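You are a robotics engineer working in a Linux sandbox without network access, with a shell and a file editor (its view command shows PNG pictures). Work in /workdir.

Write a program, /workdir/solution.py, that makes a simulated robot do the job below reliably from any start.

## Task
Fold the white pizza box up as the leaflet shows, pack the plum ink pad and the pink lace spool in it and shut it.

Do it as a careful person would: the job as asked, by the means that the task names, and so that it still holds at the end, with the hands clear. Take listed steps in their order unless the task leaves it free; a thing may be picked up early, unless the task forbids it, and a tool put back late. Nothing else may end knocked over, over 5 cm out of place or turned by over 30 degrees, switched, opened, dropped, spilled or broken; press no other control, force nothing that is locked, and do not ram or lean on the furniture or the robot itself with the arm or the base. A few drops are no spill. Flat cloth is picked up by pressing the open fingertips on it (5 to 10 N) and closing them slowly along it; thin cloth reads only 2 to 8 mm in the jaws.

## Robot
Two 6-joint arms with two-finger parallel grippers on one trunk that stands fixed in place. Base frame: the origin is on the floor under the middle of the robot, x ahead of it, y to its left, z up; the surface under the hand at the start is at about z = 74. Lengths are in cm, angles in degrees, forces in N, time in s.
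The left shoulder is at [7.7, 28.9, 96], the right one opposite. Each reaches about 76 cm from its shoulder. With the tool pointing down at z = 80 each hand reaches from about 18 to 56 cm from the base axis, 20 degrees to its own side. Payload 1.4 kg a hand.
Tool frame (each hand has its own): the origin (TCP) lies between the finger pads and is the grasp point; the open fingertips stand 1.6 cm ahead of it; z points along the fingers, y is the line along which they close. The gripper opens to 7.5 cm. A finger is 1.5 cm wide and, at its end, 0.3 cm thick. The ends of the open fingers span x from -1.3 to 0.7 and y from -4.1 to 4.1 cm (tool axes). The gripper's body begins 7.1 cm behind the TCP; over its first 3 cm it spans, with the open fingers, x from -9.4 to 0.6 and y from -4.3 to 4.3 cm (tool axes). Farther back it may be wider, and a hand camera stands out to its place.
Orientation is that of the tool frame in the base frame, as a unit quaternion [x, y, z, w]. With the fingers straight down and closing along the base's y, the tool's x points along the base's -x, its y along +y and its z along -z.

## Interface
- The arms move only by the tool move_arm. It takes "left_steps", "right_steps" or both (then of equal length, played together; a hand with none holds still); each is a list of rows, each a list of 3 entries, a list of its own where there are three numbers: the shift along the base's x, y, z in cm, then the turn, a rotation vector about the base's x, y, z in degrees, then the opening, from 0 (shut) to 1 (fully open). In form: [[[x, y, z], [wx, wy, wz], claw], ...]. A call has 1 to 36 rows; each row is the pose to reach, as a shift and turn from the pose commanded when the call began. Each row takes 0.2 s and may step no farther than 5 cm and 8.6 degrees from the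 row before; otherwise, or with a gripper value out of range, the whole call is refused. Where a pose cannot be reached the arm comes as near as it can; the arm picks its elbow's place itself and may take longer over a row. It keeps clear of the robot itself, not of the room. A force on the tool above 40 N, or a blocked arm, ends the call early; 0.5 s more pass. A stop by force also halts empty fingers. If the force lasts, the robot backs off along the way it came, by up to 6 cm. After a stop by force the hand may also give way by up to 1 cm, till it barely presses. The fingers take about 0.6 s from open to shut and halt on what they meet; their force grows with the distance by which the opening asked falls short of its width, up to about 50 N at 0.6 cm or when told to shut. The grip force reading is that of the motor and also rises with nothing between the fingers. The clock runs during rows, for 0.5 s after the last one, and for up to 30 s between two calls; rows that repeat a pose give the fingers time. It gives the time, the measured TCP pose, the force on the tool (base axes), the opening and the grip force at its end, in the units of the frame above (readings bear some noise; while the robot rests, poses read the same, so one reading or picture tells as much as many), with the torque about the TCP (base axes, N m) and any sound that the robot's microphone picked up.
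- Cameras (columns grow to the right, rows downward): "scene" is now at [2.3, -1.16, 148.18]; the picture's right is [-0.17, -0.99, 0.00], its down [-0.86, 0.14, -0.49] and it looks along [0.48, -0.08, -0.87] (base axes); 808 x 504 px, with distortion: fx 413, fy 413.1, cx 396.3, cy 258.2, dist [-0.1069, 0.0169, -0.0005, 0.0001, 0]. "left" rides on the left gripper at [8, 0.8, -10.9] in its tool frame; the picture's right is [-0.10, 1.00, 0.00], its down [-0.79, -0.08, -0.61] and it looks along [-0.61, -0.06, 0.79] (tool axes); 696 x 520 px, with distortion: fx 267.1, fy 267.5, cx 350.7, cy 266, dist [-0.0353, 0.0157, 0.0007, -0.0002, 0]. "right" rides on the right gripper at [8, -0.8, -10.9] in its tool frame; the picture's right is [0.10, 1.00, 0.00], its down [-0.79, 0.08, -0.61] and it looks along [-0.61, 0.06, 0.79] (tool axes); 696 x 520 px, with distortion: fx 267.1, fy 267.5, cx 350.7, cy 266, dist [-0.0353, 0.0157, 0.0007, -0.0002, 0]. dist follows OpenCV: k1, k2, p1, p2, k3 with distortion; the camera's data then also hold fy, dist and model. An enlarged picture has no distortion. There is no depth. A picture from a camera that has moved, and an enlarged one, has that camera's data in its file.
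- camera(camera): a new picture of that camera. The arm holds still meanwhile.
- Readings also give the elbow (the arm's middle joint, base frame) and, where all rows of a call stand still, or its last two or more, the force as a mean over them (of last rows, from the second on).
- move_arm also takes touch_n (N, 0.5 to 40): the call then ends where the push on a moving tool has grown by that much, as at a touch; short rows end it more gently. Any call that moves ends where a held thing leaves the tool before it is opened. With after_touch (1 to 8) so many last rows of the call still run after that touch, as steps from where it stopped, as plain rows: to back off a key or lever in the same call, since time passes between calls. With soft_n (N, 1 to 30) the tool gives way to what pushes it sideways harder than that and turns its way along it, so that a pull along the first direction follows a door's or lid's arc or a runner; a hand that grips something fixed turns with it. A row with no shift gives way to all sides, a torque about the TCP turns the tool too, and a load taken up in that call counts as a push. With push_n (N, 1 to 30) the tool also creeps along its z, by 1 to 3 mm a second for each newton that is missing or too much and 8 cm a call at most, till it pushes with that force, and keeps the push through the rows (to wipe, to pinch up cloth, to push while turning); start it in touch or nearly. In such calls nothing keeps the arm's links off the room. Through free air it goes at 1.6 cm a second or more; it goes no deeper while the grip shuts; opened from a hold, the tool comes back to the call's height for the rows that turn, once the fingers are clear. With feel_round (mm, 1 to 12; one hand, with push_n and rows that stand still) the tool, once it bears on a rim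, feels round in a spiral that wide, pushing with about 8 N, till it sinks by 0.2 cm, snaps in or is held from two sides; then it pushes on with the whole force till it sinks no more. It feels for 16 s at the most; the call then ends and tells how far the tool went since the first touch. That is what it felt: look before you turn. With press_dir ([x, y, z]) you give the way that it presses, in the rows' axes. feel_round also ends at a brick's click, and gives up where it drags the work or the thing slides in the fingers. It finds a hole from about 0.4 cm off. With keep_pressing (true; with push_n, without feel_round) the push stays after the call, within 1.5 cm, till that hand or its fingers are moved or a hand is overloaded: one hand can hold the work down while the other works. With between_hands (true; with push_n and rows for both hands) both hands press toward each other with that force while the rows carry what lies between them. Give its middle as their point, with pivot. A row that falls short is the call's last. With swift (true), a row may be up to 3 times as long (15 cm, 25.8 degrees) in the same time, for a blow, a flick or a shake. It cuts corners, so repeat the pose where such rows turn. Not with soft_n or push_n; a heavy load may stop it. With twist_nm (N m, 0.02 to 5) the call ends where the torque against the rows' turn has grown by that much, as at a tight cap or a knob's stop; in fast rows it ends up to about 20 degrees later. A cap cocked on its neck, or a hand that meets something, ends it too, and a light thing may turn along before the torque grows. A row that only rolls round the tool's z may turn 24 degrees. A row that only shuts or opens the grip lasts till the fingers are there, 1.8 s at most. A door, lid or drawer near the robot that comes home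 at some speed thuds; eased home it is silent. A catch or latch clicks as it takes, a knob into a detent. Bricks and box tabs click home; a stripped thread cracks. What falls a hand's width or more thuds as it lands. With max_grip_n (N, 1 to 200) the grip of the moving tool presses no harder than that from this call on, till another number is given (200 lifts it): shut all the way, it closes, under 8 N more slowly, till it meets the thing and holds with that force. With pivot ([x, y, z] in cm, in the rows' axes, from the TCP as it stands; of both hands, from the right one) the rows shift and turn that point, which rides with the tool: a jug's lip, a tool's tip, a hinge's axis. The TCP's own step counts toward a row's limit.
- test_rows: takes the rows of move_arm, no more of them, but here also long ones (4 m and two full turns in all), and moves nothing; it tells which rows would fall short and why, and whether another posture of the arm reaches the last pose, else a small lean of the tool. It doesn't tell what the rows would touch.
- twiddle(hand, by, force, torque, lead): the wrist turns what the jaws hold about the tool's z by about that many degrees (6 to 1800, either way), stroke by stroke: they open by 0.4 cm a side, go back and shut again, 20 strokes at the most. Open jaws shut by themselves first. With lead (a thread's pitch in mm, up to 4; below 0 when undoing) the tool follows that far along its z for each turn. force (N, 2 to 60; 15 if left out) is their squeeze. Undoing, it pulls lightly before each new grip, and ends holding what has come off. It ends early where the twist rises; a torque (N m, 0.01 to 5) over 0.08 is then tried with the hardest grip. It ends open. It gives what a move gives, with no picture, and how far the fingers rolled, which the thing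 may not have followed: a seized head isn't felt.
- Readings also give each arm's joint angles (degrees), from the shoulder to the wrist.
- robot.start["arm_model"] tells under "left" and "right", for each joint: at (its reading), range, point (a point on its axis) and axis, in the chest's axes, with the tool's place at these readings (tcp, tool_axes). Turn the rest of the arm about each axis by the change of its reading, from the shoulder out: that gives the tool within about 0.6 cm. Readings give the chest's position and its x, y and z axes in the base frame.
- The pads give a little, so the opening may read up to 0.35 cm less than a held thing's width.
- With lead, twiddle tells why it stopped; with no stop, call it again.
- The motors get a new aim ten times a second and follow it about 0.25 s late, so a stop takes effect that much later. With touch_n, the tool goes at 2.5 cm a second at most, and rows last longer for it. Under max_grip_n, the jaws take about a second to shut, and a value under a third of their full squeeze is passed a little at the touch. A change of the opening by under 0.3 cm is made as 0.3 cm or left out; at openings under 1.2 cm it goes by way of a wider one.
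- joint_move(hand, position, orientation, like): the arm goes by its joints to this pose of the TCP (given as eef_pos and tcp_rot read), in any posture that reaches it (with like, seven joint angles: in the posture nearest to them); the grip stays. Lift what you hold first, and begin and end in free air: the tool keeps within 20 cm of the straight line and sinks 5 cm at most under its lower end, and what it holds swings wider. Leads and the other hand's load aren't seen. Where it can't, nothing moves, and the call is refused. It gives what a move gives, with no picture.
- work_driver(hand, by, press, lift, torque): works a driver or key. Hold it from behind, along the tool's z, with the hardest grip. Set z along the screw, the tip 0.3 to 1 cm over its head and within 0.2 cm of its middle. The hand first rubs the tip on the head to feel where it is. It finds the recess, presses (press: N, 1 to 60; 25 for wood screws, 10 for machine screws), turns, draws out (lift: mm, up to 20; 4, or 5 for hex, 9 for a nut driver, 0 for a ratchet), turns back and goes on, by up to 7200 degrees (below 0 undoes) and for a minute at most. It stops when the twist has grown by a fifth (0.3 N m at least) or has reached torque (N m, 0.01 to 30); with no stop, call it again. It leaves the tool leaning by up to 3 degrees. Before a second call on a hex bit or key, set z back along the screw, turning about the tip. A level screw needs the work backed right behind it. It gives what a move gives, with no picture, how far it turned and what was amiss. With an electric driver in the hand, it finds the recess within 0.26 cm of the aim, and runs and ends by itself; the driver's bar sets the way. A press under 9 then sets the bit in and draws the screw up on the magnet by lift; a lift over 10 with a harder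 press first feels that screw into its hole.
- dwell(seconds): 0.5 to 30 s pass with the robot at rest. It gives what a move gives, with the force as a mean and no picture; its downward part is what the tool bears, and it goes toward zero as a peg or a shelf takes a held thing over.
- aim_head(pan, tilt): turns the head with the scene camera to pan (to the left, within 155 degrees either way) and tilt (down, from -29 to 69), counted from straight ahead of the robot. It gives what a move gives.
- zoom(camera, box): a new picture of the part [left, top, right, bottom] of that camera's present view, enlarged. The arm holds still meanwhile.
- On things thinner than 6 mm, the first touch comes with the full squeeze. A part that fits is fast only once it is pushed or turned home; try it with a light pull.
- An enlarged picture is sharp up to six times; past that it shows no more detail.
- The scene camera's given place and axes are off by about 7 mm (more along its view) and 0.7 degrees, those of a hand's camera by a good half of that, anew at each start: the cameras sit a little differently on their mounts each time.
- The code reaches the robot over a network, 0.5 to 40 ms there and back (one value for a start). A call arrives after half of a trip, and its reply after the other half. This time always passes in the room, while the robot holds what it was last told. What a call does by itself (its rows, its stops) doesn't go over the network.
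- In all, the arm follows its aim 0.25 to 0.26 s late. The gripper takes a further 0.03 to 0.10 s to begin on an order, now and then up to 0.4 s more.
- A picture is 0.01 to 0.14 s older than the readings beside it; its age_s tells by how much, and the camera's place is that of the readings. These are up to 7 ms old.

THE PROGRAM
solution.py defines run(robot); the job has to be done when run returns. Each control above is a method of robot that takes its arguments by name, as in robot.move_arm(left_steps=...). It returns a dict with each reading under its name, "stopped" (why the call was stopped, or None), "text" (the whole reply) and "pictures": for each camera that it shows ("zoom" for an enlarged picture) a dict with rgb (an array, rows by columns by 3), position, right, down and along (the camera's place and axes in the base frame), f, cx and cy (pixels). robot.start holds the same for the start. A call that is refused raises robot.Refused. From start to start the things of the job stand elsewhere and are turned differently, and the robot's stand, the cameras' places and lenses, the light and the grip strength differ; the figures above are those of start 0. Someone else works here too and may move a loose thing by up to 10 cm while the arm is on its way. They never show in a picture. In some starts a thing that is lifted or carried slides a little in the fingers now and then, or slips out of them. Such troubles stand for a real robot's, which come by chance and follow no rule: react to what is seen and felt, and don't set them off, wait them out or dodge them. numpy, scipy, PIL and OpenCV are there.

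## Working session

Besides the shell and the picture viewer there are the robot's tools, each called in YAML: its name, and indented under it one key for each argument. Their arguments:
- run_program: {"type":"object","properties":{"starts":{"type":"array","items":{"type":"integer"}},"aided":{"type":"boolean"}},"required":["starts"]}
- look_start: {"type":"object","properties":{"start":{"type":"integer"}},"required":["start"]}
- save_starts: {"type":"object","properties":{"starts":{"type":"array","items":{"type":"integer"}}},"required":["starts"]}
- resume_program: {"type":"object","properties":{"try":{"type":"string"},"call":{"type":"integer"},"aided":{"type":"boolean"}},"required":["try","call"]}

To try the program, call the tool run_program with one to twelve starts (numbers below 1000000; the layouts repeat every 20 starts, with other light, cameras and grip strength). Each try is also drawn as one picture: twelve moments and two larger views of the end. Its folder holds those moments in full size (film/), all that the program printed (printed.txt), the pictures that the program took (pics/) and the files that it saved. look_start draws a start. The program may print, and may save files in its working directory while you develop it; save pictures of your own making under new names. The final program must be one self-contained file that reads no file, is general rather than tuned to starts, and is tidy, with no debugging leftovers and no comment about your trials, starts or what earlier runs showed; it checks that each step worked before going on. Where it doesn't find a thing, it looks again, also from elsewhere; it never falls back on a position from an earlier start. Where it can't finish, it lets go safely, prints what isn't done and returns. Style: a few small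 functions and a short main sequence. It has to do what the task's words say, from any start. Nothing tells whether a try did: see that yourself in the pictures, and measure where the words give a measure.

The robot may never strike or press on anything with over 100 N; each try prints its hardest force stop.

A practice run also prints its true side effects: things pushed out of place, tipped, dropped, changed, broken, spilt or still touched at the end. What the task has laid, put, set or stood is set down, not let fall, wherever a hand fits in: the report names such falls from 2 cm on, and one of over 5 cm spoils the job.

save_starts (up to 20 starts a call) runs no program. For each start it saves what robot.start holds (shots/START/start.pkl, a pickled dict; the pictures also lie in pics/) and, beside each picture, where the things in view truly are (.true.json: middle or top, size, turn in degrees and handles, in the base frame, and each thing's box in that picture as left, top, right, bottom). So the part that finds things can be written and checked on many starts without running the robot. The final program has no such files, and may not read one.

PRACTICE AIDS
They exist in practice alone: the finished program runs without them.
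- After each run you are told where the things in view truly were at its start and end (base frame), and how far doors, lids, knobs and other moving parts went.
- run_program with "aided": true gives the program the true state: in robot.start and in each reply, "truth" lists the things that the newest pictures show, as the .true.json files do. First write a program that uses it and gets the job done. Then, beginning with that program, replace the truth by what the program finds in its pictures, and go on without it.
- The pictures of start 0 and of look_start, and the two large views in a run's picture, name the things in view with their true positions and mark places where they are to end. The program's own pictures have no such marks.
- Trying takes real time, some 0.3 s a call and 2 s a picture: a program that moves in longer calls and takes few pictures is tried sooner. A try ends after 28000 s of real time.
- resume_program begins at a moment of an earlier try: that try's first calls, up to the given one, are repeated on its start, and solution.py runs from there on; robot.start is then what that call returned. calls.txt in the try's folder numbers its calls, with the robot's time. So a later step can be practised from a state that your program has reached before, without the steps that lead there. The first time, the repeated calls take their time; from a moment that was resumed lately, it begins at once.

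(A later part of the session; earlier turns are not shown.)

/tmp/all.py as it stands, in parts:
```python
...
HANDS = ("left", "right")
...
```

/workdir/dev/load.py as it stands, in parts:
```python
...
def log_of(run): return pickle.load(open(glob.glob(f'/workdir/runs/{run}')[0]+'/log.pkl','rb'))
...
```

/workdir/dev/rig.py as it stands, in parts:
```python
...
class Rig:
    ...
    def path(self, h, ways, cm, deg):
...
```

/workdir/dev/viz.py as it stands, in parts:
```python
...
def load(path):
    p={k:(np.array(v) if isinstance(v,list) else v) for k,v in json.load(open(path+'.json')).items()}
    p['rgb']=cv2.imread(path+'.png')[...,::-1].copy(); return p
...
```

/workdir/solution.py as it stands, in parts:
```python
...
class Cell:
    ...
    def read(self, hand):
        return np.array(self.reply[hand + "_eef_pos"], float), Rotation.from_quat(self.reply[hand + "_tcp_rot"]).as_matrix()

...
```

```bash
cd /workdir && cat src/*.py > solution.py; grep -n "fold the flap" runs/124_start246/trace.txt; tail -62 runs/124_start246/trace.txt | cut -c1-190; cat > /tmp/t.py <<'E'
exec(open('/workdir/dev/load.py').read())
log,_=log_of('124_start246')
for n,ctl,where,aim,r in log[-62:]:
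    if ctl in('zoom',): continue
    t=r.get('truth') or []; t=t['things'] if isinstance(t,dict) else t
    pad=[x['centre'] for x in t if 'pad' in x['name']]
    print(n,ctl,where,np.array(r['left_eef_pos']),np.array(r['left_joint angles']),np.array(r['left_wrist_force']),r['left_width'],pad)
E
python3 /tmp/t.py
```

```text
392:== fold the flap in #382-392 at [44. 12. 2.] flap=61 
393:MARK fold the flap in 392
MARK fold the far wing in 382
#383 pinch_wall<carry<make_room L[-0.68 7.53 3. ]|4 w0.9 [40.4 10.7 -14. 0. ]
#384 carry<make_room L[-1.18 9.27 2.97]|3 w0.9 [42.4 12.2 2. 0. ]
#385 look [43.9 12.3 2. ] [1.5 0.1 -0. ] fit 1.00 back=40/40 lid=-1/-0
#386 pinch_wall<fold_flap L[-0.69 7.58 2.95]|4 w0.9 [42.5 12.2 2. 0. ]
#387 fold_flap R[0.64 -25.55 14.65]|2 w0.2 [42.5 12.2 2. 0. ]
#388 fold_flap R[0.7 -20.12 14.63]|8 w0.2 [42.5 12.2 3. 0. ] lid=2 flap=104
#390 fold_flap [42.5 12.2 2. 0. ] back=42 lid=0 flap=61
#391 park<fold_flap [42.5 12.2 2. 0. ]
#392 look [44. 12.4 2.3] [1.5 0.2 0.3] fit 1.00 back=40/42 lid=2/0 flap=61
== fold the flap in #382-392 at [44. 12. 2.] flap=61 
MARK fold the flap in 392
#393 pinch_wall<carry<make_room L[-0.68 7.57 2.96]|3 w0.9 [42.5 12.2 2. 0. ]
#394 carry<make_room<stow L[1.1 -0.38 3.01]|6 w0.9 [46.5 5. 17. 0. ]
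#395 look [47.9 5.1 16.4] [1.4 0.1 -0.6] fit 1.00 back=42/42 lid=0/0
#396 release_wall<stow L[-0.88 7.48 10.66]|3 w3.0 [46.5 4.9 17. 0. ]
#397 park<release_wall<stow [46.5 4.9 17. 0. ]
#398 look [47.9 5. 16.6] [1.4 0.1 -0.4] fit 1.00
#400 pick<pack<stow L[19.93 32.52 6.38]|8 w7.5 [46.5 4.9 17. 0. ]
#402 pick<pack<stow L[21.63 31.99 5.13]|3 w7.5 [46.5 4.9 17. 0. ]
#402 pick<pack<stow STOP stopped in row 4 (left hand): the force on the tool passed its limit at 40 N (the readings are from after the []
Stopped: stopped in row 4 (left hand): the force on the tool passed i
#403 park<withdraw<break_off [46.5 4.9 17. 0. ]
#405 back_off<withdraw<break_of L[20.83 31.95 3.92]|9 w7.5 [46.5 4.9 17. 0. ]
#405 back_off<withdraw<break_of STOP stopped in row 3 (left hand): the force on the tool passed its limit at 40 N (the readings are from after the []
Stopped: stopped in row 3 (left hand): the force on the tool passed i
#406 park<withdraw<break_off [46.5 4.9 17. 0. ]
#408 look [47.9 5. 16.6] [1.4 0.1 -0.4] fit 1.00 back=42 lid=0/0
#411 pick<pack<stow L[21.21 26.64 5.12]|20 w7.5 [46.5 4.9 17. 0. ]
#411 pick<pack<stow STOP stopped in row 18 (left hand): the force on the tool passed its limit at 68 N (the readings are from after the []
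Stopped: stopped in row 18 (left hand): the force on the tool passed 
#412 park<withdraw<break_off [46.5 4.9 17. 0. ]
#414 back_off<withdraw<break_of [46.5 4.9 17. 0. ]
#415 park<withdraw<break_off [46.5 4.9 17. 0. ]
#417 look [47.9 5. 16.6] [1.4 0.1 -0.4] fit 1.00 back=42 lid=0/0
#420 pick<pack<stow L[20.71 21.42 5.12]|20 w7.5 [46.5 4.9 17. 0. ]
#420 pick<pack<stow STOP stopped in row 20 (left hand): the force on the tool passed its limit at 72 N (the readings are from after the []
Stopped: stopped in row 20 (left hand): the force on the tool passed 
#421 park<withdraw<break_off [46.5 4.9 17. 0. ]
#423 back_off<withdraw<break_of [46.5 4.9 17. 0. ]
#424 park<withdraw<break_off [46.5 4.9 17. 0. ]
#426 look [47.9 5. 16.6] [1.4 0.1 -0.4] fit 1.00 back=42 lid=0/0
#429 pick<pack<stow L[22.33 25.37 12.44]|15 w7.5 [46.5 4.9 17. 0. ]
#429 pick<pack<stow STOP ['left hand out of reach, approached as far as the arm can: row 12 (row 12: joint 4 at its end (1 is at the shoulder); short by 0.7 cm and 1.0 degrees)']
Stopped: out of reach, approached as far as the arm can: row 12 (row 
#430 park<withdraw<break_off [46.5 4.9 17. 0. ]
#432 back_off<withdraw<break_of L[23.97 24.83 10.28]|3 w7.5 [46.5 4.9 17. 0. ]
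#432 back_off<withdraw<break_of STOP stopped in row 3 (left hand): the force on the tool passed its limit at 40 N (the readings are from after the []
Stopped: stopped in row 3 (left hand): the force on the tool passed i
#433 park<withdraw<break_off [46.5 4.9 17. 0. ]
#435 look [47.9 5. 16.6] [1.4 0.1 -0.4] fit 1.00 back=42 lid=0/0
#438 pick<pack<stow L[22.3 25.31 12.63]|17 w7.5 [46.5 4.9 17. 0. ]
#438 pick<pack<stow STOP ['left hand out of reach, approached as far as the arm can: row 12 (row 12: joint 4 at its end (1 is at the shoulder); short by 0.7 cm and 1.0 degrees)']
Stopped: out of reach, approached as far as the arm can: row 12 (row 
#439 park<withdraw<break_off [46.5 4.9 17. 0. ]
#441 back_off<withdraw<break_of L[23.58 24.88 9.16]|12 w7.5 [46.5 4.9 17. 0. ]
#441 back_off<withdraw<break_of STOP stopped in row 3 (left hand): the force on the tool passed its limit at 40 N (the readings are from after the []
Stopped: stopped in row 3 (left hand): the force on the tool passed i
#442 park<withdraw<break_off [46.5 4.9 17. 0. ]
#444 park<withdraw [46.5 4.9 17. 0. ]
#446 park<withdraw [46.5 4.9 17. 0. ]
calls 446 real 1400s
386 move_arm pinch_wall<fold_flap [41.68 18.79 77.46] [ 17.1  32.1   0.  112.7  19.8  93.6  16.8] [-0.5  1.5  3.4] 0.86 [[57.1, 42.5, 74.8]]
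387 move_arm fold_flap [41.68 18.79 77.46] [ 17.1  32.2   0.  112.6  19.8  93.6  16.9] [-1.2  0.3  3.8] 0.86 [[57.1, 42.5, 74.8]]
388 move_arm fold_flap [41.69 18.8  77.46] [ 17.1  32.2   0.  112.6  19.9  93.7  17. ] [-0.2  0.9  1.4] 0.86 [[57.1, 42.5, 74.8]]
389 dwell wait<fold_flap [41.7  18.8  77.46] [ 17.1  32.2   0.  112.6  19.9  93.7  17. ] [0. 0. 2.] 0.86 [[57.1, 42.5, 74.8]]
390 move_arm fold_flap [41.71 18.8  77.46] [ 17.1  32.2   0.  112.6  19.8  93.7  16.9] [-0.4  0.6  2.2] 0.86 [[57.1, 42.5, 74.8]]
391 move_arm park<fold_flap [41.71 18.8  77.46] [ 17.1  32.2   0.  112.6  19.8  93.7  16.9] [0.9 1.4 4. ] 0.86 [[57.1, 42.5, 74.8]]
393 move_arm pinch_wall<carry<make_room [41.73 18.88 77.46] [ 17.   32.2   0.  112.6  19.9  93.8  17. ] [-1.1  1.   2.9] 0.86 [[57.1, 42.5, 74.8]]
394 move_arm carry<make_room<stow [43.64 10.53 77.53] [26.3 40.7  0.  97.2 29.  97.2 40.2] [-4.3  3.2  2.2] 0.86 [[57.1, 42.5, 74.8]]
396 move_arm release_wall<stow [43.55 10.51 85.22] [26.4 32.9  0.  90.7 43.3 97.3 40.4] [-0.1  0.1 -2.9] 2.97 [[57.1, 42.5, 74.8]]
397 move_arm park<release_wall<stow [29.24 42.25 98.07] [-18.6  -3.5   0.  107.8  69.8  91.4 -60.4] [3.6 1.8 1.9] 7.49 [[57.1, 42.5, 74.8]]
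400 move_arm pick<pack<stow [56.02 42.55 80.7 ] [-18.3  67.1   0.   40.1  65.2  86.9  42. ] [ 7.8  3.  -1.3] 7.49 [[56.7, 41.5, 74.8]]
401 camera hand_view<pick<pack<stow [56.02 42.55 80.7 ] [-18.3  67.1   0.   40.1  65.2  86.9  42. ] [ 7.8  3.  -1.3] 7.49 [[56.7, 41.5, 74.8]]
402 move_arm pick<pack<stow [57.74 42.54 79.49] [-19.2  73.3   0.   31.4  66.7  82.8  45.3] [ 1.8 -0.1 -2.5] 7.49 [[56.8, 41.1, 74.8]]
403 move_arm park<withdraw<break_off [57.72 42.59 79.54] [-19.3  72.4   0.   32.9  65.7  82.8  45.3] [ 9.3  2.9 -0.9] 7.49 [[56.8, 41.1, 74.8]]
404 joint_move park<withdraw<break_off [57.76 42.61 79.55] [-19.3  72.4   0.   32.9  65.6  82.8  45.3] [ 8.6  3.8 -1.3] 7.49 [[56.8, 41.1, 74.8]]
405 move_arm back_off<withdraw<break_of [56.94 42.28 78.17] [-19.5  74.8   0.   31.5  67.5  81.9  45.2] [-6.6 -1.6 -5.5] 7.49 [[56.8, 40.6, 74.8]]
406 move_arm park<withdraw<break_off [29.58 42.3  98.67] [-19.8  -2.7   0.  105.3  71.5  89.  -61.7] [3.7 1.1 1.3] 7.49 [[56.8, 40.6, 74.8]]
407 joint_move park<withdraw<break_off [29.28 42.21 98.2 ] [-18.8  -3.3   0.  107.3  70.3  90.8 -61.2] [1.5 1.7 1.8] 7.49 [[56.8, 40.6, 74.8]]
411 move_arm pick<pack<stow [58.69 37.08 79.25] [-17.5  84.    0.   14.4  76.2  68.3  45.8] [-18.8   1.2   6.5] 7.49 [[58.6, 35.9, 74.8]]
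412 move_arm park<withdraw<break_off [58.35 38.06 79.17] [-17.2  85.1   0.   10.5  78.8  73.3  45.8] [ 6.9  3.5 -1.9] 7.49 [[58.6, 36.4, 74.8]]
413 joint_move park<withdraw<break_off [58.78 38.26 79.84] [-17.2  84.8   0.    9.6  78.6  73.5  45.8] [-2.4 -0.4 -2. ] 7.49 [[58.6, 36.4, 74.8]]
414 move_arm back_off<withdraw<break_of [53.54 39.76 94.68] [-19.   44.7   0.   51.9  69.4  78.9  44. ] [-7.5 -2.9 -1.4] 7.49 [[58.6, 36.4, 74.8]]
415 move_arm park<withdraw<break_off [29.82 43.63 98.92] [-23.9  -5.2   0.  107.   68.1  85.8 -66.3] [3.8 1.5 1.6] 7.49 [[58.6, 36.4, 74.8]]
416 joint_move park<withdraw<break_off [29.37 42.21 98.15] [-18.7  -3.6   0.  107.7  69.7  90.8 -61.1] [-0.3 -0.9  1. ] 7.49 [[58.6, 36.4, 74.8]]
420 move_arm pick<pack<stow [59.65 31.67 79.26] [-12.7  84.8   0.   14.4  76.6  65.9  58.8] [-18.1   2.6   7.5] 7.49 [[60.3, 30.7, 74.8]]
421 move_arm park<withdraw<break_off [59.94 32.34 79.93] [-12.5  85.2   0.   10.7  78.4  69.2  58.8] [-1.9 -0.2 -2.4] 7.49 [[60.4, 30.8, 74.8]]
422 joint_move park<withdraw<break_off [59.79 32.32 79.71] [-12.5  85.4   0.   10.8  78.6  69.3  58.8] [-2.4 -0.3 -2.5] 7.49 [[60.4, 30.8, 74.8]]
423 move_arm back_off<withdraw<break_of [54.85 34.25 94.62] [-14.8  45.5   0.   53.   69.1  72.8  56.2] [-7.3 -2.8 -0.7] 7.49 [[60.4, 30.8, 74.8]]
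424 move_arm park<withdraw<break_off [29.85 42.95 98.83] [-22.1  -3.4   0.  105.4  70.4  86.8 -64.7] [3.5 1.3 1.9] 7.49 [[60.4, 30.8, 74.8]]
425 joint_move park<withdraw<break_off [29.17 42.15 98.06] [-18.6  -3.4   0.  107.7  70.2  90.9 -61.1] [-3.4 -0.9 -3.6] 7.49 [[60.4, 30.8, 74.8]]
429 move_arm pick<pack<stow [60.87 35.47 87.27] [ -0.9  64.8   0.   30.6  73.2  90.8 -81.5] [-14.1  -0.5  -6.3] 7.49 [[60.4, 30.8, 74.8]]
430 move_arm park<withdraw<break_off [62.14 35.49 87.36] [ -0.9  65.    0.   30.5  70.1  90.7 -81.4] [-14.6  -0.9  -6.5] 7.49 [[60.4, 30.8, 74.8]]
431 joint_move park<withdraw<break_off [62.14 35.49 87.36] [ -0.9  65.    0.   30.5  70.   90.7 -81.4] [-14.6  -0.8  -7.1] 7.49 [[60.4, 30.8, 74.8]]
432 move_arm back_off<withdraw<break_of [62.59 35.42 85.27] [ -0.8  66.5   0.   32.4  66.7  90.9 -81.7] [ 2.6  0.7 -2.1] 7.49 [[60.4, 30.8, 74.8]]
433 move_arm park<withdraw<break_off [29.19 42.05 98.35] [-18.2  -3.2   0.  106.9  71.1  91.2 -60.8] [2.4 0.9 1.9] 7.49 [[60.4, 30.8, 74.8]]
434 joint_move park<withdraw<break_off [29.37 42.21 98.27] [-18.4  -3.2   0.  107.1  70.3  91.2 -60.9] [ 2.  -0.2  1.6] 7.49 [[60.4, 30.8, 74.8]]
438 move_arm pick<pack<stow [60.86 35.4  87.47] [ -0.8  64.1   0.   31.5  72.6  90.8 -81.2] [-15.7  -0.3  -5.5] 7.49 [[60.4, 30.8, 74.8]]
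439 move_arm park<withdraw<break_off [61.57 35.39 87.19] [ -0.8  64.6   0.   31.5  70.8  90.8 -81.2] [-14.5  -0.1  -6.6] 7.49 [[60.4, 30.8, 74.8]]
440 joint_move park<withdraw<break_off [61.57 35.39 87.17] [ -0.8  64.6   0.   31.5  70.7  90.8 -81.2] [-15.1  -0.9  -6.5] 7.49 [[60.4, 30.8, 74.8]]
441 move_arm back_off<withdraw<break_of [62.2  35.36 84.06] [ -0.8  68.    0.   32.   67.4  90.9 -81.4] [-10.4  -0.3  -5.2] 7.49 [[60.4, 30.8, 74.8]]
442 move_arm park<withdraw<break_off [29.17 41.97 98.84] [-17.9  -3.6   0.  106.2  71.8  91.6 -60.4] [ 2.7 -0.6  1.1] 7.49 [[60.4, 30.8, 74.8]]
443 joint_move park<withdraw<break_off [29.16 42.26 98.31] [-18.7  -3.5   0.  107.3  70.3  91.3 -60.5] [-0.4 -0.5  1.2] 7.49 [[60.4, 30.8, 74.8]]
444 move_arm park<withdraw [29.17 42.27 98.33] [-18.7  -3.5   0.  107.3  70.4  91.3 -60.5] [0.9 0.3 1.1] 7.49 [[60.4, 30.8, 74.8]]
445 joint_move park<withdraw [29.15 42.27 98.33] [-18.7  -3.5   0.  107.3  70.4  91.3 -60.5] [0.8 0.8 0.8] 7.49 [[60.4, 30.8, 74.8]]
446 move_arm park<withdraw [29.03 42.23 98.18] [-18.7  -3.5   0.  107.6  70.4  91.3 -60.5] [1.6 0.1 2. ] 7.49 [[60.4, 30.8, 74.8]]
```

```bash
cd /workdir && cat > /tmp/t.py <<'E'
exec(open('/workdir/dev/load.py').read())
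import collections,os
lo=collections.defaultdict(list); stops=[]
for d in sorted(glob.glob('/workdir/runs/*')):
    n=d.split('/')[-1]
    if int(n[:3])<90 or not os.path.exists(d+'/log.pkl'): continue
    try: log,_=pickle.load(open(d+'/log.pkl','rb'))
    except Exception as e: continue
    prev=None
    for k,ctl,where,aim,r in log:
        if ctl=='move_arm':
            for h in HANDS:
                q=r[h+'_joint angles']
                if prev is not None and abs(np.array(q)-prev[h+'_joint angles']).max()>0.3:
                    key=[w for w in where.split('<')][:2]
                    if q[3]<48: lo['<'.join(key)].append((q[3],np.linalg.norm(r[h+'_wrist_force']),n[:3]+'/'+n[9:]))
            if r['stopped'] and 'force' in r['stopped']: stops.append((n,k,where,r['stopped'][:28],re.search(r'at (\d+) N',r['stopped'])[1],r['left_joint angles'][3],r['right_joint angles'][3]))
        prev=r
for k,v in lo.items(): print(k,len(v),[(a,round(f),n) for a,f,n in sorted(v)[:4]])
for s in stops: print(s)
E
python3 /tmp/t.py
```

```text
calibrate 34 [(16.1, 1, '096/48'), (16.3, 2, '095/44'), (16.8, 3, '096/48'), (17.1, 4, '098/66')]
release_wall<carry 27 [(14.3, 1, '096/33'), (17.2, 3, '095/31'), (18.5, 4, '095/31'), (19.6, 2, '096/33')]
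fold_ear 18 [(34.4, 9, '098/40'), (36.3, 7, '098/66'), (36.3, 9, '090/26'), (37.7, 3, '124/246')]
lift_edge<crease_side 17 [(17.6, 2, '096/48'), (33.1, 9, '097/45'), (33.6, 4, '095/44'), (35.5, 9, '098/66')]
fold_wing 1 [(47.5, 4, '090/26')]
fold_flap 2 [(44.2, 8, '090/26'), (47.6, 9, '090/26')]
pick<pack 17 [(14.4, 20, '124/246'), (14.4, 20, '124/246'), (30.6, 15, '124/246'), (31.4, 3, '124/246')]
bring<pack 66 [(18.4, 3, '097/45'), (21.3, 5, '097/35'), (22.7, 1, '096/48'), (23.2, 7, '096/48')]
hold_down<crease_side 9 [(37.9, 11, '096/48'), (42.6, 1, '095/44'), (43.3, 10, '095/44'), (43.8, 7, '097/45')]
let_go<stop_holding 8 [(36.0, 3, '096/48'), (41.7, 6, '095/44'), (43.8, 4, '095/44'), (45.9, 3, '092/34')]
shut 1 [(42.9, 5, '092/36')]
pinch_wall<carry 44 [(15.2, 2, '096/35'), (15.7, 2, '096/33'), (16.0, 3, '095/31'), (16.2, 2, '096/35')]
back_off<withdraw 41 [(14.5, 2, '096/33'), (21.9, 6, '094/20'), (24.0, 4, '096/33'), (24.3, 6, '094/29')]
fold_ear<upset 16 [(31.5, 9, '094/38'), (35.5, 9, '094/20'), (35.6, 8, '094/32'), (37.0, 10, '097/45')]
park<withdraw 8 [(10.5, 8, '124/246'), (10.7, 3, '124/246'), (20.8, 3, '094/38'), (30.1, 6, '094/32')]
views<locate 1 [(23.2, 2, '094/38')]
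carry<make_room 11 [(17.6, 6, '096/33'), (18.0, 5, '096/33'), (20.3, 2, '096/33'), (21.1, 13, '096/33')]
fold_flap<upset 4 [(14.2, 1, '096/33'), (26.2, 2, '096/33'), (27.2, 10, '096/33'), (30.6, 12, '096/33')]
pinch_wall<fold_flap 2 [(15.1, 1, '096/33'), (42.9, 10, '096/33')]
bend_side<upset 2 [(38.0, 8, '096/48'), (42.7, 8, '096/48')]
raise_side<upset 1 [(44.3, 11, '096/48')]
('090_start25', 97, 'lift_edge<crease_side', 'stopped in row 4 (right hand', '40', 73.5, 130.0)
('094_start29', 541, 'pinch_wall<carry<make_room', 'stopped in row 4 (left hand)', '46', 110.8, 101.6)
('094_start29', 552, 'pinch_wall<carry<make_room', 'stopped in row 4 (left hand)', '48', 110.7, 101.9)
('094_start29', 571, 'raise_back<upset', 'stopped in row 8 (right hand', '40', 110.6, 132.3)
('094_start29', 587, 'raise_back<upset', 'stopped in row 8 (right hand', '49', 109.8, 132.9)
('094_start29', 603, 'raise_back<upset', 'stopped in row 8 (right hand', '44', 109.7, 134.4)
('094_start29', 619, 'raise_back<upset', 'stopped in row 8 (right hand', '45', 110.0, 134.9)
('094_start29', 635, 'raise_back<upset', 'stopped in row 8 (right hand', '45', 109.6, 135.5)
('096_start33', 604, 'fold_flap<upset', 'stopped in row 28 (right han', '40', 14.2, 26.2)
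('096_start33', 605, 'back_off<withdraw<upset', 'stopped in row 2 (right hand', '40', 14.5, 27.6)
('096_start35', 372, 'press<roll_front<upset', 'stopped in row 20 (left hand', '40', 65.1, 101.2)
('096_start57', 484, 'pinch_wall<carry<make_room', 'stopped in row 24 (left hand', '40', 34.3, 99.1)
('096_start57', 487, 'back_off<withdraw<upset', 'stopped in row 8 (left hand)', '40', 34.8, 99.4)
('104_start40', 505, 'press<roll_front', 'stopped in row 2 (left hand)', '40', 82.3, 102.9)
('110_start50', 390, 'press', 'stopped in row 20 (left hand', '40', 85.0, 99.4)
('116_start50', 396, 'press', 'stopped in row 2 (left hand)', '40', 84.3, 99.7)
('124_start246', 402, 'pick<pack<stow', 'stopped in row 4 (left hand)', '40', 31.4, 100.7)
('124_start246', 405, 'back_off<withdraw<break_of', 'stopped in row 3 (left hand)', '40', 31.5, 100.9)
('124_start246', 411, 'pick<pack<stow', 'stopped in row 18 (left hand', '68', 14.4, 100.9)
('124_start246', 420, 'pick<pack<stow', 'stopped in row 20 (left hand', '72', 14.4, 101.2)
('124_start246', 432, 'back_off<withdraw<break_of', 'stopped in row 3 (left hand)', '40', 32.4, 101.1)
('124_start246', 441, 'back_off<withdraw<break_of', 'stopped in row 3 (left hand)', '40', 32.0, 101.1)
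```

```bash
cd /workdir && cat src/e_folding.py
```

```text
# ---------------------------------------------------------------- the tray

def hold_down(cell, hand, u, v, lean, force, tilt=0, azimuth=90):
    """Pins the blank to the table with the shut fingers."""
    R, depth = attitude(azimuth * SIGN[hand], lean, tilt), 0.1
    cell.go(hand, cell.swing(hand, cell.way((u, v, 9), R)))
    cell.make_sure()
    cell.go(hand, [cell.way((u, v, w), R) for w in (1.2, 0.6, CARD - depth, CARD - depth)])
    for _ in range(4):
        cell.hold = Hold(hand, cell.way((u, v, CARD - depth), R, force=force))
        cell.go(hand, [cell.hold.way], cm=0.4)
        lack = cell.feel(hand, TIP)[1][2] - force[2]
        if abs(lack) < 2.5:
            break
        depth += np.clip(lack / 30, -0.25, 0.25)


def let_go(cell):
    hand, way = cell.hold
    lifted = [way._replace(p=way.p + w * UP, force=np.zeros(3)) for w in (0.1, 1, 9)]
    cell.go(hand, lifted[:2], cm=0.5)
    cell.hold = None
    cell.go(hand, lifted[2:])
    cell.park(hand)


def stop_holding(cell):
    cell.park(OTHER[cell.hold.hand])
    let_go(cell)


def lift_edge(cell, hand, hinge, outward, edge, azimuth, lean, pushes, top):
    """Presses a finger's pad against a cut edge, which lies so far out from a crease and so high, and swings it up."""
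    R, finger = facing(azimuth, lean, 5, outward)
    length, flat = math.hypot(*edge), edge[1] < 1

    def at(angle, out=0.1, up=0.0, push=0.0, down=0.0):
        c, n = cs(angle + math.degrees(math.atan2(edge[1], edge[0])))
        along, across = c * outward + n * UP, c * UP - n * outward
        bending = np.interp(angle, (0, 13, 40), (0, 29, 41)) / length if push else 0
        point = hinge + (length + out) * along + (up - edge[1] + 0.5 * (not flat)) * UP
        return cell.way(point, R, 6, finger, bending * across - push * along - flat * down * UP)

    cell.go(hand, cell.swing(hand, at(0, 0.9, 8)) + [at(0, 0.9, 1)])
    if flat:
        cell.touch(hand, at(0, 0.9))
    cell.go(hand, [at(0, 0.9, 0.5), at(0, 0.8, 0.2), at(0, 0.7, down=4)], cm=0.6)
    cell.go(hand, [at(0, push=newton, down=4) for newton in np.linspace(1, pushes[0], 7)], cm=1)
    cell.go(hand, [at(top * share, push=np.interp(share, (0, 1), pushes)) for share in np.linspace(0, 1, 19) ** 1.3], cm=2)
    cell.wait(3)
    holder, pin = cell.hold
    cell.move({hand: [at(top, 0, push=pushes[1] / 2), at(top, 0), at(top - 15, 0.5), at(top - 25, 2.5, 1), at(top - 25, 2.5, 7)],
               holder: [pin._replace(force=share * pin.force) for share in (0.9, 0.7, 0.4)]}, cm=2)


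def side_hand(s):
    return "left" if s > 0 else "right"


def crease_side(cell, s, attempt):
    """Pins a side and swings the rest of the blank up by its opposite edge, which leaves the side raised a little."""
    hand, (c, n) = side_hand(-s), cs(max(cell.angles[SIDE[-s]], 0))
    hold_down(cell, side_hand(s), 9.7 * s, -4, 36, (-3 * s, 0, -14), tilt=10)
    lift_edge(cell, hand, (8.65 * s, -4, 0), -s * X, (17.3 + 4.8 * c, 4.8 * n), 90 * SIGN[hand], 38, (9.5 + attempt, 8.5 + attempt), 44 + 2 * s)
    stop_holding(cell)
    cell.look(SIDE[-s], **{SIDE[s]: 16})


def beside(cell, s, out, w, opening, push=0.0, tilt=0.0):
    """The inner fingertip of a side's hand, so far out from that side's foot and so high."""
    hand = side_hand(s)
    R, finger = facing(90 * SIGN[hand], 38, tilt, s * X)
    return cell.way((s * (8.9 + out), 0.3 * SIGN[hand], w), R, opening, -finger, (-s * push, 0, 0))


def under_edge(cell, s, angle, out=0.0, up=0.0, push=0.0):
    """The fingertip below a side's edge, as far below as the table lets it at the start."""
    c, n = cs(angle)
    below = min(4.8 * cs(cell.angles[SIDE[s]])[1] - 0.15, 1.6)
    return beside(cell, s, 4.8 * c + 0.14 * n + 0.3 * below + out, 4.8 * n - below + up, np.interp(angle, (30, 80), (0, 3)), push)


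def bend_side(cell, s, attempt):
    """Bends a creased side till a fingertip fits well under it."""
    hand, start, at = side_hand(s), cell.angles[SIDE[s]], partial(under_edge, cell, s)
    hold_down(cell, OTHER[hand], -1.6 * s, 0, 38, (5 * s, 0, -19), tilt=10)
    cell.go(hand, cell.swing(hand, at(start, 0.9, 7)) + [at(start, 0.9, 2.5)])
    cell.go(hand, [at(start, 0.9), at(start, push=3), *(at(angle, push=9.5 + attempt) for angle in np.linspace(start + 4, 62, 8))], cm=1)
    cell.wait(4)
    cell.go(hand, [at(52, push=3), at(38), at(28, 1), at(28, 1, 7)], cm=1)
    stop_holding(cell)
    cell.look(**{SIDE[s]: 50 if s > 0 else 30})


def raise_side(cell, s, attempt):
    """Pushes a side over, well beyond upright, so that it springs back to upright."""
    hand, start, top, at = side_hand(s), cell.angles[SIDE[s]], 153.5 + 2 * attempt, partial(under_edge, cell, s)

    def on_face(angle):
        c, n = np.array(cs(angle - 2)) * (np.interp(angle, (115, 145), (3.2, 3.9)) - 0.15 * attempt)
        return beside(cell, s, c, 0.14 + n, 3, tilt=np.interp(angle, (92, 135), (0, 14)))

    hold_down(cell, OTHER[hand], -4 * s, 0, 38, (2.5 * s, 0, -19), tilt=10)
    cell.go(hand, cell.swing(hand, beside(cell, s, 5.6, 9, 0)) + [beside(cell, s, 5.6, 2.5, 0)])
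    cell.go(hand, [beside(cell, s, 5.5, 0.6, 0), at(start, 0.7), *(at(angle, push=min(1 + (angle - start) / 6, 5)) for angle in np.linspace(start, 90, 9))], cm=1)
    for _ in range(22):    # the arm is too soft to follow the arc blindly
        tip, force = cell.feel(hand, on_face(90).tip)
        u, _, w = (tip - cell.box[0]) @ cell.box[1]
        angle = math.degrees(math.atan2(w - 0.14, s * u - 8.9)) + 2
        if angle > top - 1.5 or np.linalg.norm(force) > 21:
            break
        force = cell.box[1] @ (force @ cell.box[1][:, 0], 0, min(force[2], 0))
        cell.go(hand, [on_face(min(angle + np.interp(angle, (125, 140), (12, 5)), top))._replace(force=force)], cm=0.6)
    cell.wait(8)
    cell.go(hand, [on_face(angle) for angle in np.linspace(top - 12, 90, 5)] + [at(84, 0.8, 0.7), at(84, 0.8, 6)], cm=1.5)
    stop_holding(cell)
    cell.look(**{SIDE[s]: 92, ear_name(s, "left"): -30, ear_name(s, "right"): -30})
    if cell.angles[SIDE[s]] < 66:    # the finger has passed over it, so it may lie lower than it looks
        cell.angles[SIDE[s]] = 14


def ear_name(s, hand):
    return f"{SIDE[s]} {'front' if hand == 'left' else 'back'} ear"


def fold_ear(cell, s, hand, attempt):
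    """Grips an ear from above and twists it in."""
    t, wall, now = SIGN[hand], cell.angles[SIDE[s]], cell.angles[ear_name(s, hand)]
    start, top = max(now, 0 if s > 0 else 22), 153 + attempt
    reach, aside = cs(now - start)    # an ear that stands out backward is drawn in by the closing fingers

    def at(angle, opening=0.0, up=0.0, loose=0.0):
        along, across = (np.array([-s * n, t * c, 0]) for c, n in (cs(angle), cs(angle + 90)))
        azimuth = math.degrees(math.atan2(along[1], along[0]))
        R, out = (attitude(azimuth, 20), 5.1 - 0.5 * loose) if s > 0 else (attitude(azimuth + 180), 3.6 - loose * max(4.6 - 5 * reach, 1.3))
        side = cell.box[0] + cell.box[1] @ (8.65 * s, 7.58 * t, 0), cell.box[1] @ turn(-s * (1.5 + loose * (wall - 91.5)) * Y)
        return way_in(side, (2.4 + up) * UP + out * along + loose * 3 * aside * across, R, opening)

    hold_down(cell, OTHER[hand], 0, -16.5 * t, 30, (0, 0, -8))
    cell.go(hand, cell.swing(hand, at(start, 7, 6, 1)) + [at(start, 7, 0, 1)])
    cell.go(hand, [at(start, 2 + 5 * share, 0, share) for share in (0.9, 0.75, 0.6, 0.4, 0.2, 0, 0)], max_grip_n=200)
    cell.go(hand, [at(start)] * 2, max_grip_n=20)
    cell.go(hand, [at(angle) for angle in np.linspace(start, top, 19)], deg=8)
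    cell.wait(6)
    cell.go(hand, [at(angle) for angle in np.linspace(top, 93, 8)] + [at(93, 2.5)] * 4 + [at(93, 2.5, 6)], deg=8)
    stop_holding(cell)
    cell.look(SIDE[s], **{ear_name(s, hand): 91})


def before_front(cell, v, w, opening, tilt, side, force=(0, 0), u=-1, lean=17):
    """The left hand across the front wall, with its outer (1) or inner (-1) fingertip at v, w."""
    R, outer = facing(180, lean, tilt, Y)
    return cell.way((u, v, w), R, opening, side * outer, (0, *force))


def outside_front(front, r):
    """The point (v, w) on the front wall's outside that lies r from its foot."""
    c, n = cs(front)
    return 7.9 + r * c + CARD / 2 * n, CARD / 2 + r * n - CARD / 2 * c


def lift_front(cell, attempt):
    hold_down(cell, "right", 0, -4.5, 38, (0, 4, -16))
    lift_edge(cell, "left", (0, 13.2, 0), Y, (4.75, 0), 180, 25, (14.5 + attempt, 9 + attempt), 46 + 2 * attempt)
    stop_holding(cell)
    cell.look(inner=20)


def raise_front(cell, attempt):
    """Slides a finger under the lifted edge and on under the front wall, and stands that up."""
    def at(v, w, tilt=62, force=(0, 0)):
        return before_front(cell, v, w, 6, tilt, 1, force, lean=12)

    def rising(front, share=1.0):
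        r, moment = np.interp(front, (8, 35), (6.0, 4.1)), np.interp(front, (0, 13, 40, 90), (0, 25, 35, 40))
        force = share * moment / r * np.array(cs(front + 90 + np.interp(front, (25, 45), (25, 5))))
        return at(*outside_front(front, r), np.interp(front, (25, 80), (62, 45)), force)

    hold_down(cell, "right", -0.5, -1, 36, (0, 5, -17), -24, 140)
    cell.go("left", cell.swing("left", at(20, 8)) + [at(20, 1.7)])
    cell.go("left", [at(20, 0.1, force=(0, -1 - attempt)), at(17, 0.1, force=(-1, -1 - attempt)), at(14.1, 0.1, force=(-2, 0))], cm=1)
    cell.go("left", [rising(front) for front in np.linspace(5, 92, 18)], cm=1)
    cell.wait(7)
    cell.go("left", [rising(80, 0.4), rising(60, 0), rising(40, 0), at(17, 6, 55), at(21, 11, 45)], cm=1.2)
    stop_holding(cell)
    cell.look("inner", front=48)


def roll_front(cell, attempt):
    """One finger backs the front wall, the other sweeps the inner wall over and down, and the palm presses its tabs home."""
    def at(v, w, opening, tilt, force=(0, 0), u=-4.5, part=HEEL):
        R, outer = facing(180, np.interp(tilt, (10, 50), (-25, -5)), tilt, Y)
        return cell.way((u, v, w), R, opening, outer, (0, *force), part)

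    def press(inward, *stops):
        cell.go("left", [at(8.04, w, opening, 0, (-inward, -down), 6.3, PALM) for w, opening, down in stops for _ in range(4)], cm=0.6)

    sweep = ((3.3, 4.7, 62, (-10, -4)), (3.3, 4.5, 45, (-8, -7)), (3.3, 4.1, 30, (-7, -8)), (3.3, 3.7, 15, (-7, -8)),
             (3.2, 3.4, 0, (-7, -8)), (2.7, 3.3, 0, (-7, -8)), (2.2, 3.0, 0, (-7, -8)))
    hold_down(cell, "right", -1.5, -3.5, 36, (0, 4, -15), -24, 140)
    cell.go("left", cell.swing("left", at(22, 8, 4, 56)) + [at(20, 2.2, 4, 62)], max_grip_n=200)
    cell.go("left", [at(15.5, 2.2, 4, 62, (-1, 0)), at(12, 2.9, 4.4, 62, (-4, 0)), at(9.5, 3.3, 4.7, 62, (-6, -1))], cm=0.8)
    for _ in range(4):    # till its creases have softened, the wall shoves the ears in and jams on them
        cell.go("left", [at(8.04, *stop) for stop in sweep for _ in range(2)], cm=0.8, deg=5)
        if cell.miss("left", at(8.04, *sweep[-1])) < 1.4:
            break
        cell.wait(3)
        cell.go("left", [at(8.6, *stop[:3], (-2, 0)) for stop in sweep[-2::-1]], cm=1.2)
    else:
        raise Stopped("the inner wall does not go over")
    with suppress(Stopped):    # a stop by force only ends a press; working the jaws under it lets the creases give
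        press(6, (5.3, 2.7, 12), (5.15, 2.7, 20), (5.05, 2.7, 27))
        press(8, (5.05, 3.5, 27), (5.05, 3.5, 27), (5.05, 2.3, 27), (5.05, 2.3, 27), (5.3, 2.6, 5))
    press(1, (5.3, 2.6, 4))
    let_go(cell)
    for hardest in (24, 27, 30, 33):
        with suppress(Stopped):
            press(1, (5.4, 2.2, 1), (5.5, 1.6, 0), (5.5, 0.85, 0), (5.5, 0.85, 0))
            gap = 0.85 if cell.width("left") < 0.92 else 0.3    # squeeze harder if the tabs stick on the floor short of their slots
            press(1, (5.5, gap, 0), (5.5, gap, 0), (5.3, gap, 9), (5.15, gap, 16), (5.05, gap, hardest), (5.05, gap, hardest), (5.05, 1.3, hardest))
            for opening in (0.7, 1.3, 0.88, 1.3):
                if not cell.clicks:
                    press(3, (5, opening, hardest + 2), (5, opening, hardest + 2))
            if cell.clicks:
                press(1, (5.05, 1.8, 27), (5.05, 1.8, 27), (5.3, 1.8, 6))
        if cell.clicks:
            break
    cell.go("left", [at(8.4, *stop) for stop in ((2.1, 2, 0), (2.2, 3.5, 3), (2.4, 5, 6), (2.8, 6, 10), (4.5, 6, 20), (7, 6, 25), (12, 6, 25))], cm=1.5)
    cell.park("left")
    cell.angles.update(top=85, inner=95, far=90, near=90)
    cell.look(front=90)


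def drag(cell, place):
    """Slides the blank over the table under two fingertips, which trail behind the wrists."""
    start = place_of(cell.box)
    x, _, yaw = (start + place) / 2
    spots = {hand: (np.clip(39 - x + v * cs(yaw)[1], -6, 6), v) for hand, v in (("left", 5.5), ("right", -15.5))}

    def spot(hand, place):
        return np.array([*place[:2], 0]) + turn(place[2] * UP) @ (*spots[hand], 0)

    def at(hand, share, w, pull=0.0, push=0.0):
        shift = spot(hand, place) - spot(hand, start)
        ahead = shift / max(np.linalg.norm(shift), 1.0)
        R = turn(13 * np.cross(UP, ahead)) @ attitude(115 * SIGN[hand], 16)
        return way_in(WORLD, spot(hand, start + share * (place - start)) + w * UP, R, force=pull * ahead - push * UP)

    shortest, longest = sorted(np.linalg.norm(spot(hand, place) - spot(hand, start)) for hand in HANDS)
    if shortest < 0.4 * longest:    # it does not turn about a fingertip that stands still, so this is only the first half of a detour
        place = (start + place) / 2 + [0, 4 if start[1] < 5 else -4, 0]
    cell.move({hand: cell.swing(hand, at(hand, 0, 9)) for hand in HANDS})
    cell.make_sure()
    cell.move({hand: [at(hand, 0, 1)] for hand in HANDS})
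    for hand in HANDS:
        cell.touch(hand, at(hand, 0, CARD))
    cell.move({hand: [at(hand, share, CARD, 6.5, 9) for share in (*np.linspace(0, 1, 11), 1)] + [at(hand, 1, CARD, 0, 4)]
               for hand in HANDS}, cm=1.2)
    cell.move({hand: [at(hand, 1, w) for w in (1, 9)] for hand in HANDS})
    cell.park(*HANDS)
    cell.box = box_at(*place)
    cell.look()


# ---------------------------------------------------------------- the lid

def on_wall(cell, opening=0.0, up=0.0, box=None):
    """The left hand astride the front wall or, till that is locked, astride the near side."""
    if not cell.clicks:
        R = turn((cell.angles["near"] - 90) * Y)
        return way_in(box or cell.box, (2.6 + up) * R[:, 2] - 8.65 * X, R @ attitude(90, 10), opening)
    depth = 1.3 if len(cell.items) == 2 else 2.4    # clear of what is packed
    return way_in(box or cell.box, (-1, 7.56, depth + up), attitude(180, 10), opening)


def pinch_wall(cell):
    if not cell.pinch:
        cell.go("left", cell.swing("left", on_wall(cell, 4, 8)))
        cell.make_sure()
        cell.go("left", [on_wall(cell, 4)] + [on_wall(cell)] * 5, max_grip_n=200)
        if cell.clicks:
            cell.check_grip("left", "front wall", 0.95, 0.55)
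    cell.pinch = on_wall(cell)
    cell.go("left", [cell.pinch])


def release_wall(cell):
    if cell.pinch:
        loose, cell.pinch = cell.pinch._replace(opening=3), None
        cell.go("left", [loose] * 3 + [loose._replace(p=loose.p + 8 * UP)])
        cell.park("left")
        cell.look()


def carry(cell, place):
    """Takes the box to a place by one of its walls, or drags it there till the near side stands."""
    if cell.angles["near"] < 75:
        return drag(cell, place)
    pinch_wall(cell)
    cell.go("left", [on_wall(cell, box=box_at(*stop)) for stop in np.linspace(place_of(cell.box), place, 6)[1:]], cm=1.5, deg=4)
    cell.box = box_at(*place)
    cell.pinch = on_wall(cell)
    if not cell.clicks or cell.look("back", "lid") > 1.5:
        release_wall(cell)


def behind(cell, v, w, tilt, opening=0.0, force=(0, 0), side=1):
    """The right hand lying flat behind the box, with its lower fingertip at v, w."""
    R, lower = facing(180, 12, tilt, -Y)
    return cell.way((0, v, w), R, opening, side * lower, (0, *force))


def outside_lid(back, lid, r, out):
    """The point (v, w) that lies r along the lid and out beyond its middle layer, and the lid's normal."""
    (cb, nb), (c, n) = cs(back), cs(back + lid)
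    return np.array([-7.9 - 4.8 * cb - r * c - out * n, 0.14 + 4.8 * nb + r * n - out * c]), np.array([n, c])


def raise_back(cell, attempt):
    """Tips the tray forward to get the right hand under the lid, and pushes the back wall upright."""
    def tipped(angle):
        R, edge = turn(-angle * X), np.array([0, 8.04, 0])
        return on_wall(cell, box=(cell.box[0] + cell.box[1] @ (edge - R @ edge), cell.box[1] @ R))

    def on_lid(back, lid, r, tilt=72, out=0.0, push=0.0, slide=0.0):
        point, normal = outside_lid(back, lid, r, 0.3 + out)
        return behind(cell, *point, tilt, force=push * normal + slide * normal[::-1] * [-1, 1])

    end = 16 if cell.angles["flap"] < 20 else 12.5
    pinch_wall(cell)
    cell.go("left", [tipped(angle) for angle in (5, 10, 15)], deg=3)
    cell.go("right", cell.swing("right", behind(cell, -38, 14, 65)) + [behind(cell, -36, 6.5, 72), behind(cell, -27.5, 6.5, 72)])
    cell.move({"left": [tipped(angle) for angle in (12, 8, 4, 0)], "right": [on_lid(12, 12, end), on_lid(15, 15, end)]}, cm=1.5, deg=3)
    cell.go("right", [on_lid(25, 20, end, push=1.5), on_lid(35, 25, end, push=1.5)], cm=2)
    cell.go("right", [on_lid(back, 25, r, push=30 / (r + 4.5), slide=-1) for back, r in ((45, 10), (50, 7), (55, 4))], cm=2)
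    cell.go("right", [on_lid(back, 25, 3.5, 65, push=4.5) for back in (64, 73, 82, 91)], cm=1)
    cell.wait(7)
    cell.go("right", [on_lid(back, 20, 3.5, 70) for back in (80, 65, 50)]
            + [on_lid(45, 20, 3.5, 70, 3), behind(cell, -32, 9, 65), cell.way((0, -34, 20), attitude(200, 20))], cm=2)
    cell.park("right")
    cell.look(back=43, lid=3)


def astride(cell, panel, angles, point, heading, flip, opening):
    """Fingers on both faces of a panel; the point and the fingers' heading are those on the flat blank."""
    R, t = folded({**cell.angles, **angles})[panel]
    along = np.array([*cs(heading), 0])
    return cell.way(R @ (*point, 0) + t, R @ np.column_stack([np.cross(flip * UP, along), flip * UP, along]), opening)


def fold_wing(cell, s, attempt):
    """Grips a wing from the lid's end and twists it in."""
    wing, back, lid = SIDE[s] + " wing", cell.angles["back"], cell.angles["lid"]
    start, r, heading = max(15, cell.angles[wing]), 2.9, 90 + 16 * s
    top = 156 if start < 60 else 160
    rest = 0.66 * (top - 14)

    def at(angle, opening=0.0, out=0.0, loose=0.0, share=1.0):
        now = {"lid": lid + share * (60 - back - lid), wing: angle}
        way = astride(cell, wing, now, (s * (8.2 + r), -24.2) - out * np.array(cs(heading)), heading, s, opening)
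        slack = r * (cs(angle)[1] - cs(cell.angles[wing])[1])
        return way._replace(p=way.p - loose * slack * cell.box[1] @ folded(cell.angles)["lid"][0][:, 2])

    pinch_wall(cell)
    cell.go("right", cell.swing("right", at(start, 7, 7, 1, 0)) + [at(start, 7, 0, 1, 0)])
    cell.go("right", [at(start, 7 * share, 0, share, 0) for share in (1, 0.75, 0.5, 0.25, 0, 0, 0)], max_grip_n=200)
    cell.go("right", [at(start + share * (top - start), share=share) for share in np.linspace(0, 1, 20)], deg=8)
    cell.wait(11)
    cell.go("right", [at(angle) for angle in np.linspace(top, rest, 9)] + [at(rest, 2.5)] * 4 + [at(rest, 2.5, 5.5)], deg=8)
    cell.park("right")
    cell.look("back", "lid", **{wing: 90})


def fold_flap(cell, attempt):
    """Bends the flap just so far that it stays springy: it holds the lid shut by pressing on the front wall."""
    start, top = np.array([cell.angles[name] for name in ("back", "lid", "flap")]), 105 + 5 * attempt
    bent, rest = np.array([40, 0, top]), np.array([start[0], 5, 0.66 * (top - 14)])

    def at(angles, opening=0.0, out=0.0):
        return astride(cell, "flap", dict(zip(("back", "lid", "flap"), angles)), (1, -29.1 - out), 58, 1, opening)

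    pinch_wall(cell)
    cell.go("right", cell.swing("right", at(start, 6, 4.5)) + [at(start, 6)] + [at(start)] * 5, max_grip_n=200)
    cell.go("right", [at(angles) for angles in np.linspace(start, bent, 19)], cm=2)
    cell.wait(7)
    cell.go("right", [at(angles) for angles in np.linspace(bent, rest, 9)] + [at(rest, 4)] * 4 + [at(rest, 4, 9)], cm=2)
    cell.park("right")
    cell.look("back", "lid", flap=60)


def shut(cell, attempt):
    """The right hand swings back wall and lid over; the left backs the tray, then tucks the flap in."""
    def backing(push=0.0, v=8.04, w=4.3, opening=1.0):
        return before_front(cell, v, w, opening, 65, 1, (-push, 0), 0, 12)

    def swinging(lid, push, down, back=90, out=0.0):
        """The upper fingertip on the lid and, where it can reach it, the lower one on the back wall."""
        (cb, nb), (c, n) = cs(back), cs(lid)
        tilt = math.degrees(math.acos(-(0.14 - 0.14 * c + 1.14 * n) / OPEN)) - lid + 90 - back
        lower = np.array([-7.9 - 3.66 * cb - 0.14 * nb, 0.14 + 3.66 * nb - 0.14 * cb])
        hinge, normal = outside_lid(back, lid, 0, 0.3)
        behind_wall = (lower + OPEN * np.array(cs(72)) - hinge) @ normal / normal[0] if tilt > 72 else 0
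        return behind(cell, lower[0] - behind_wall - out, lower[1], min(tilt, 72), OPEN, (push, -down))

    def tucking(lid, flap, out=0.0, push=0.0):
        R, t = folded({"back": 90, "lid": lid, "flap": flap})["flap"]
        _, v, w = R @ (0, -np.interp(flap, (60, 107), (30.1, 30.4)), -0.2) + t
        return backing(push, v + out, max(w, 5.5), 0)

    def give_up(why, lid, **angles):
        cell.move({"left": [backing(v=11, w=9), before_front(cell, 14, 12, 1, 40, 1)],
                   "right": [swinging(lid, 0, 0), swinging(lid / 2, 0, 0), swinging(lid / 2, 0, 0, 50, 1), behind(cell, -32, 6, 72, OPEN)]}, cm=1.5)
        cell.angles.update(back=50, lid=0.7 * lid, **angles)
        raise Stopped(why)

    release_wall(cell)
    back, lid, flap = min(cell.angles["back"], 80), np.clip(cell.angles["lid"], 2, 55), min(cell.angles["flap"], 65)
    cell.go("left", cell.swing("left", before_front(cell, 12, 9, 1, 40, 1, u=0, lean=12)))
    cell.make_sure()
    cell.go("right", cell.swing("right", behind(cell, -34, 12, 60, OPEN)))
    cell.move({"left": [backing(v=10, w=3.5), backing(v=8.2)],
               "right": [behind(cell, -32, 5, 72, OPEN), behind(cell, -25, 2.8, 72, OPEN), swinging(lid, 0, 0, back, 1)]}, cm=2)
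    shares = np.linspace(0, 1, 7)
    cell.move({"left": [backing(2.5 * share) for share in shares],
               "right": [swinging(max(lid, 13 * share), 2.5 * share, 1.2 * share, back + share * (90 - back)) for share in shares]})
    cell.go("right", [swinging(angle, 3, 2.5) for angle in np.linspace(max(lid, 18), 56, 9)], cm=0.5, deg=4)
    if np.linalg.norm(cell.feel("right", TIP)[1]) > 15:
        give_up("a wing has caught on its side wall", 35, **{side + " wing": 80 for side in SIDE.values()})
    ajar = 65 - 3 * min(attempt, 2)
    cell.go("right", [swinging(angle, 3, 2.5) for angle in (ajar / 2 + 28, ajar)], cm=0.5, deg=4)
    cell.move({"left": [backing(2), backing(), backing(v=9, opening=0), backing(v=11, w=6, opening=0), tucking(65, flap, 3.5), tucking(65, flap, 1)],
               "right": [swinging(ajar, 2, 3), swinging(ajar, 0, 3)]}, cm=1.2)
    cell.move({"left": [tucking(65, flap + (107 - flap) * share, push=5 * share) for share in shares],
               "right": [swinging(ajar, 5 * share, 2) for share in shares]})
    lids = (68, 71, 74, 76, 78, 79, 79)
    cell.move({"left": [tucking(angle, 107, push=4) for angle in lids], "right": [swinging(angle + (angle - 65) / 7, 4, 5) for angle in lids]})
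    if cell.miss("left", tucking(79, 107)) > 1.5 or np.linalg.norm(cell.feel("right", TIP)[1]) > 19:
        give_up("the flap has caught on the front wall", 62)
    cell.move({"left": [backing(2, 6.9, 5.6, 0), backing(0, 7.6, 5.8, 0), backing(0, 10, 6.5, 0), before_front(cell, 14, 12, 1, 40, 1)],
               "right": [swinging(81, 1, 5), swinging(81, -1, 6), swinging(81, 0, 6)]}, cm=1.5)
    cell.go("right", [swinging(angle, 1, down) for angle, down in ((83, 7), (86, 8), (89, 10), (92, 12), (92, 14))], cm=0.5, deg=4)
    cell.wait(8)
    cell.go("right", [behind(cell, -8.2, 3.8, 8, OPEN, (0, -8)), behind(cell, -8.5, 4.2, 8, OPEN), behind(cell, -9.3, 5, 8, OPEN),
                      behind(cell, -22, 16, 30, OPEN)], cm=1)
    cell.park(*HANDS)
    cell.wait(5)
    cell.look(back=88, lid=94, flap=85)
    if cell.angles["back"] < 70:    # it has sprung open, and was looked for too far from where it is
        cell.look(back=52, lid=54, flap=55)
```

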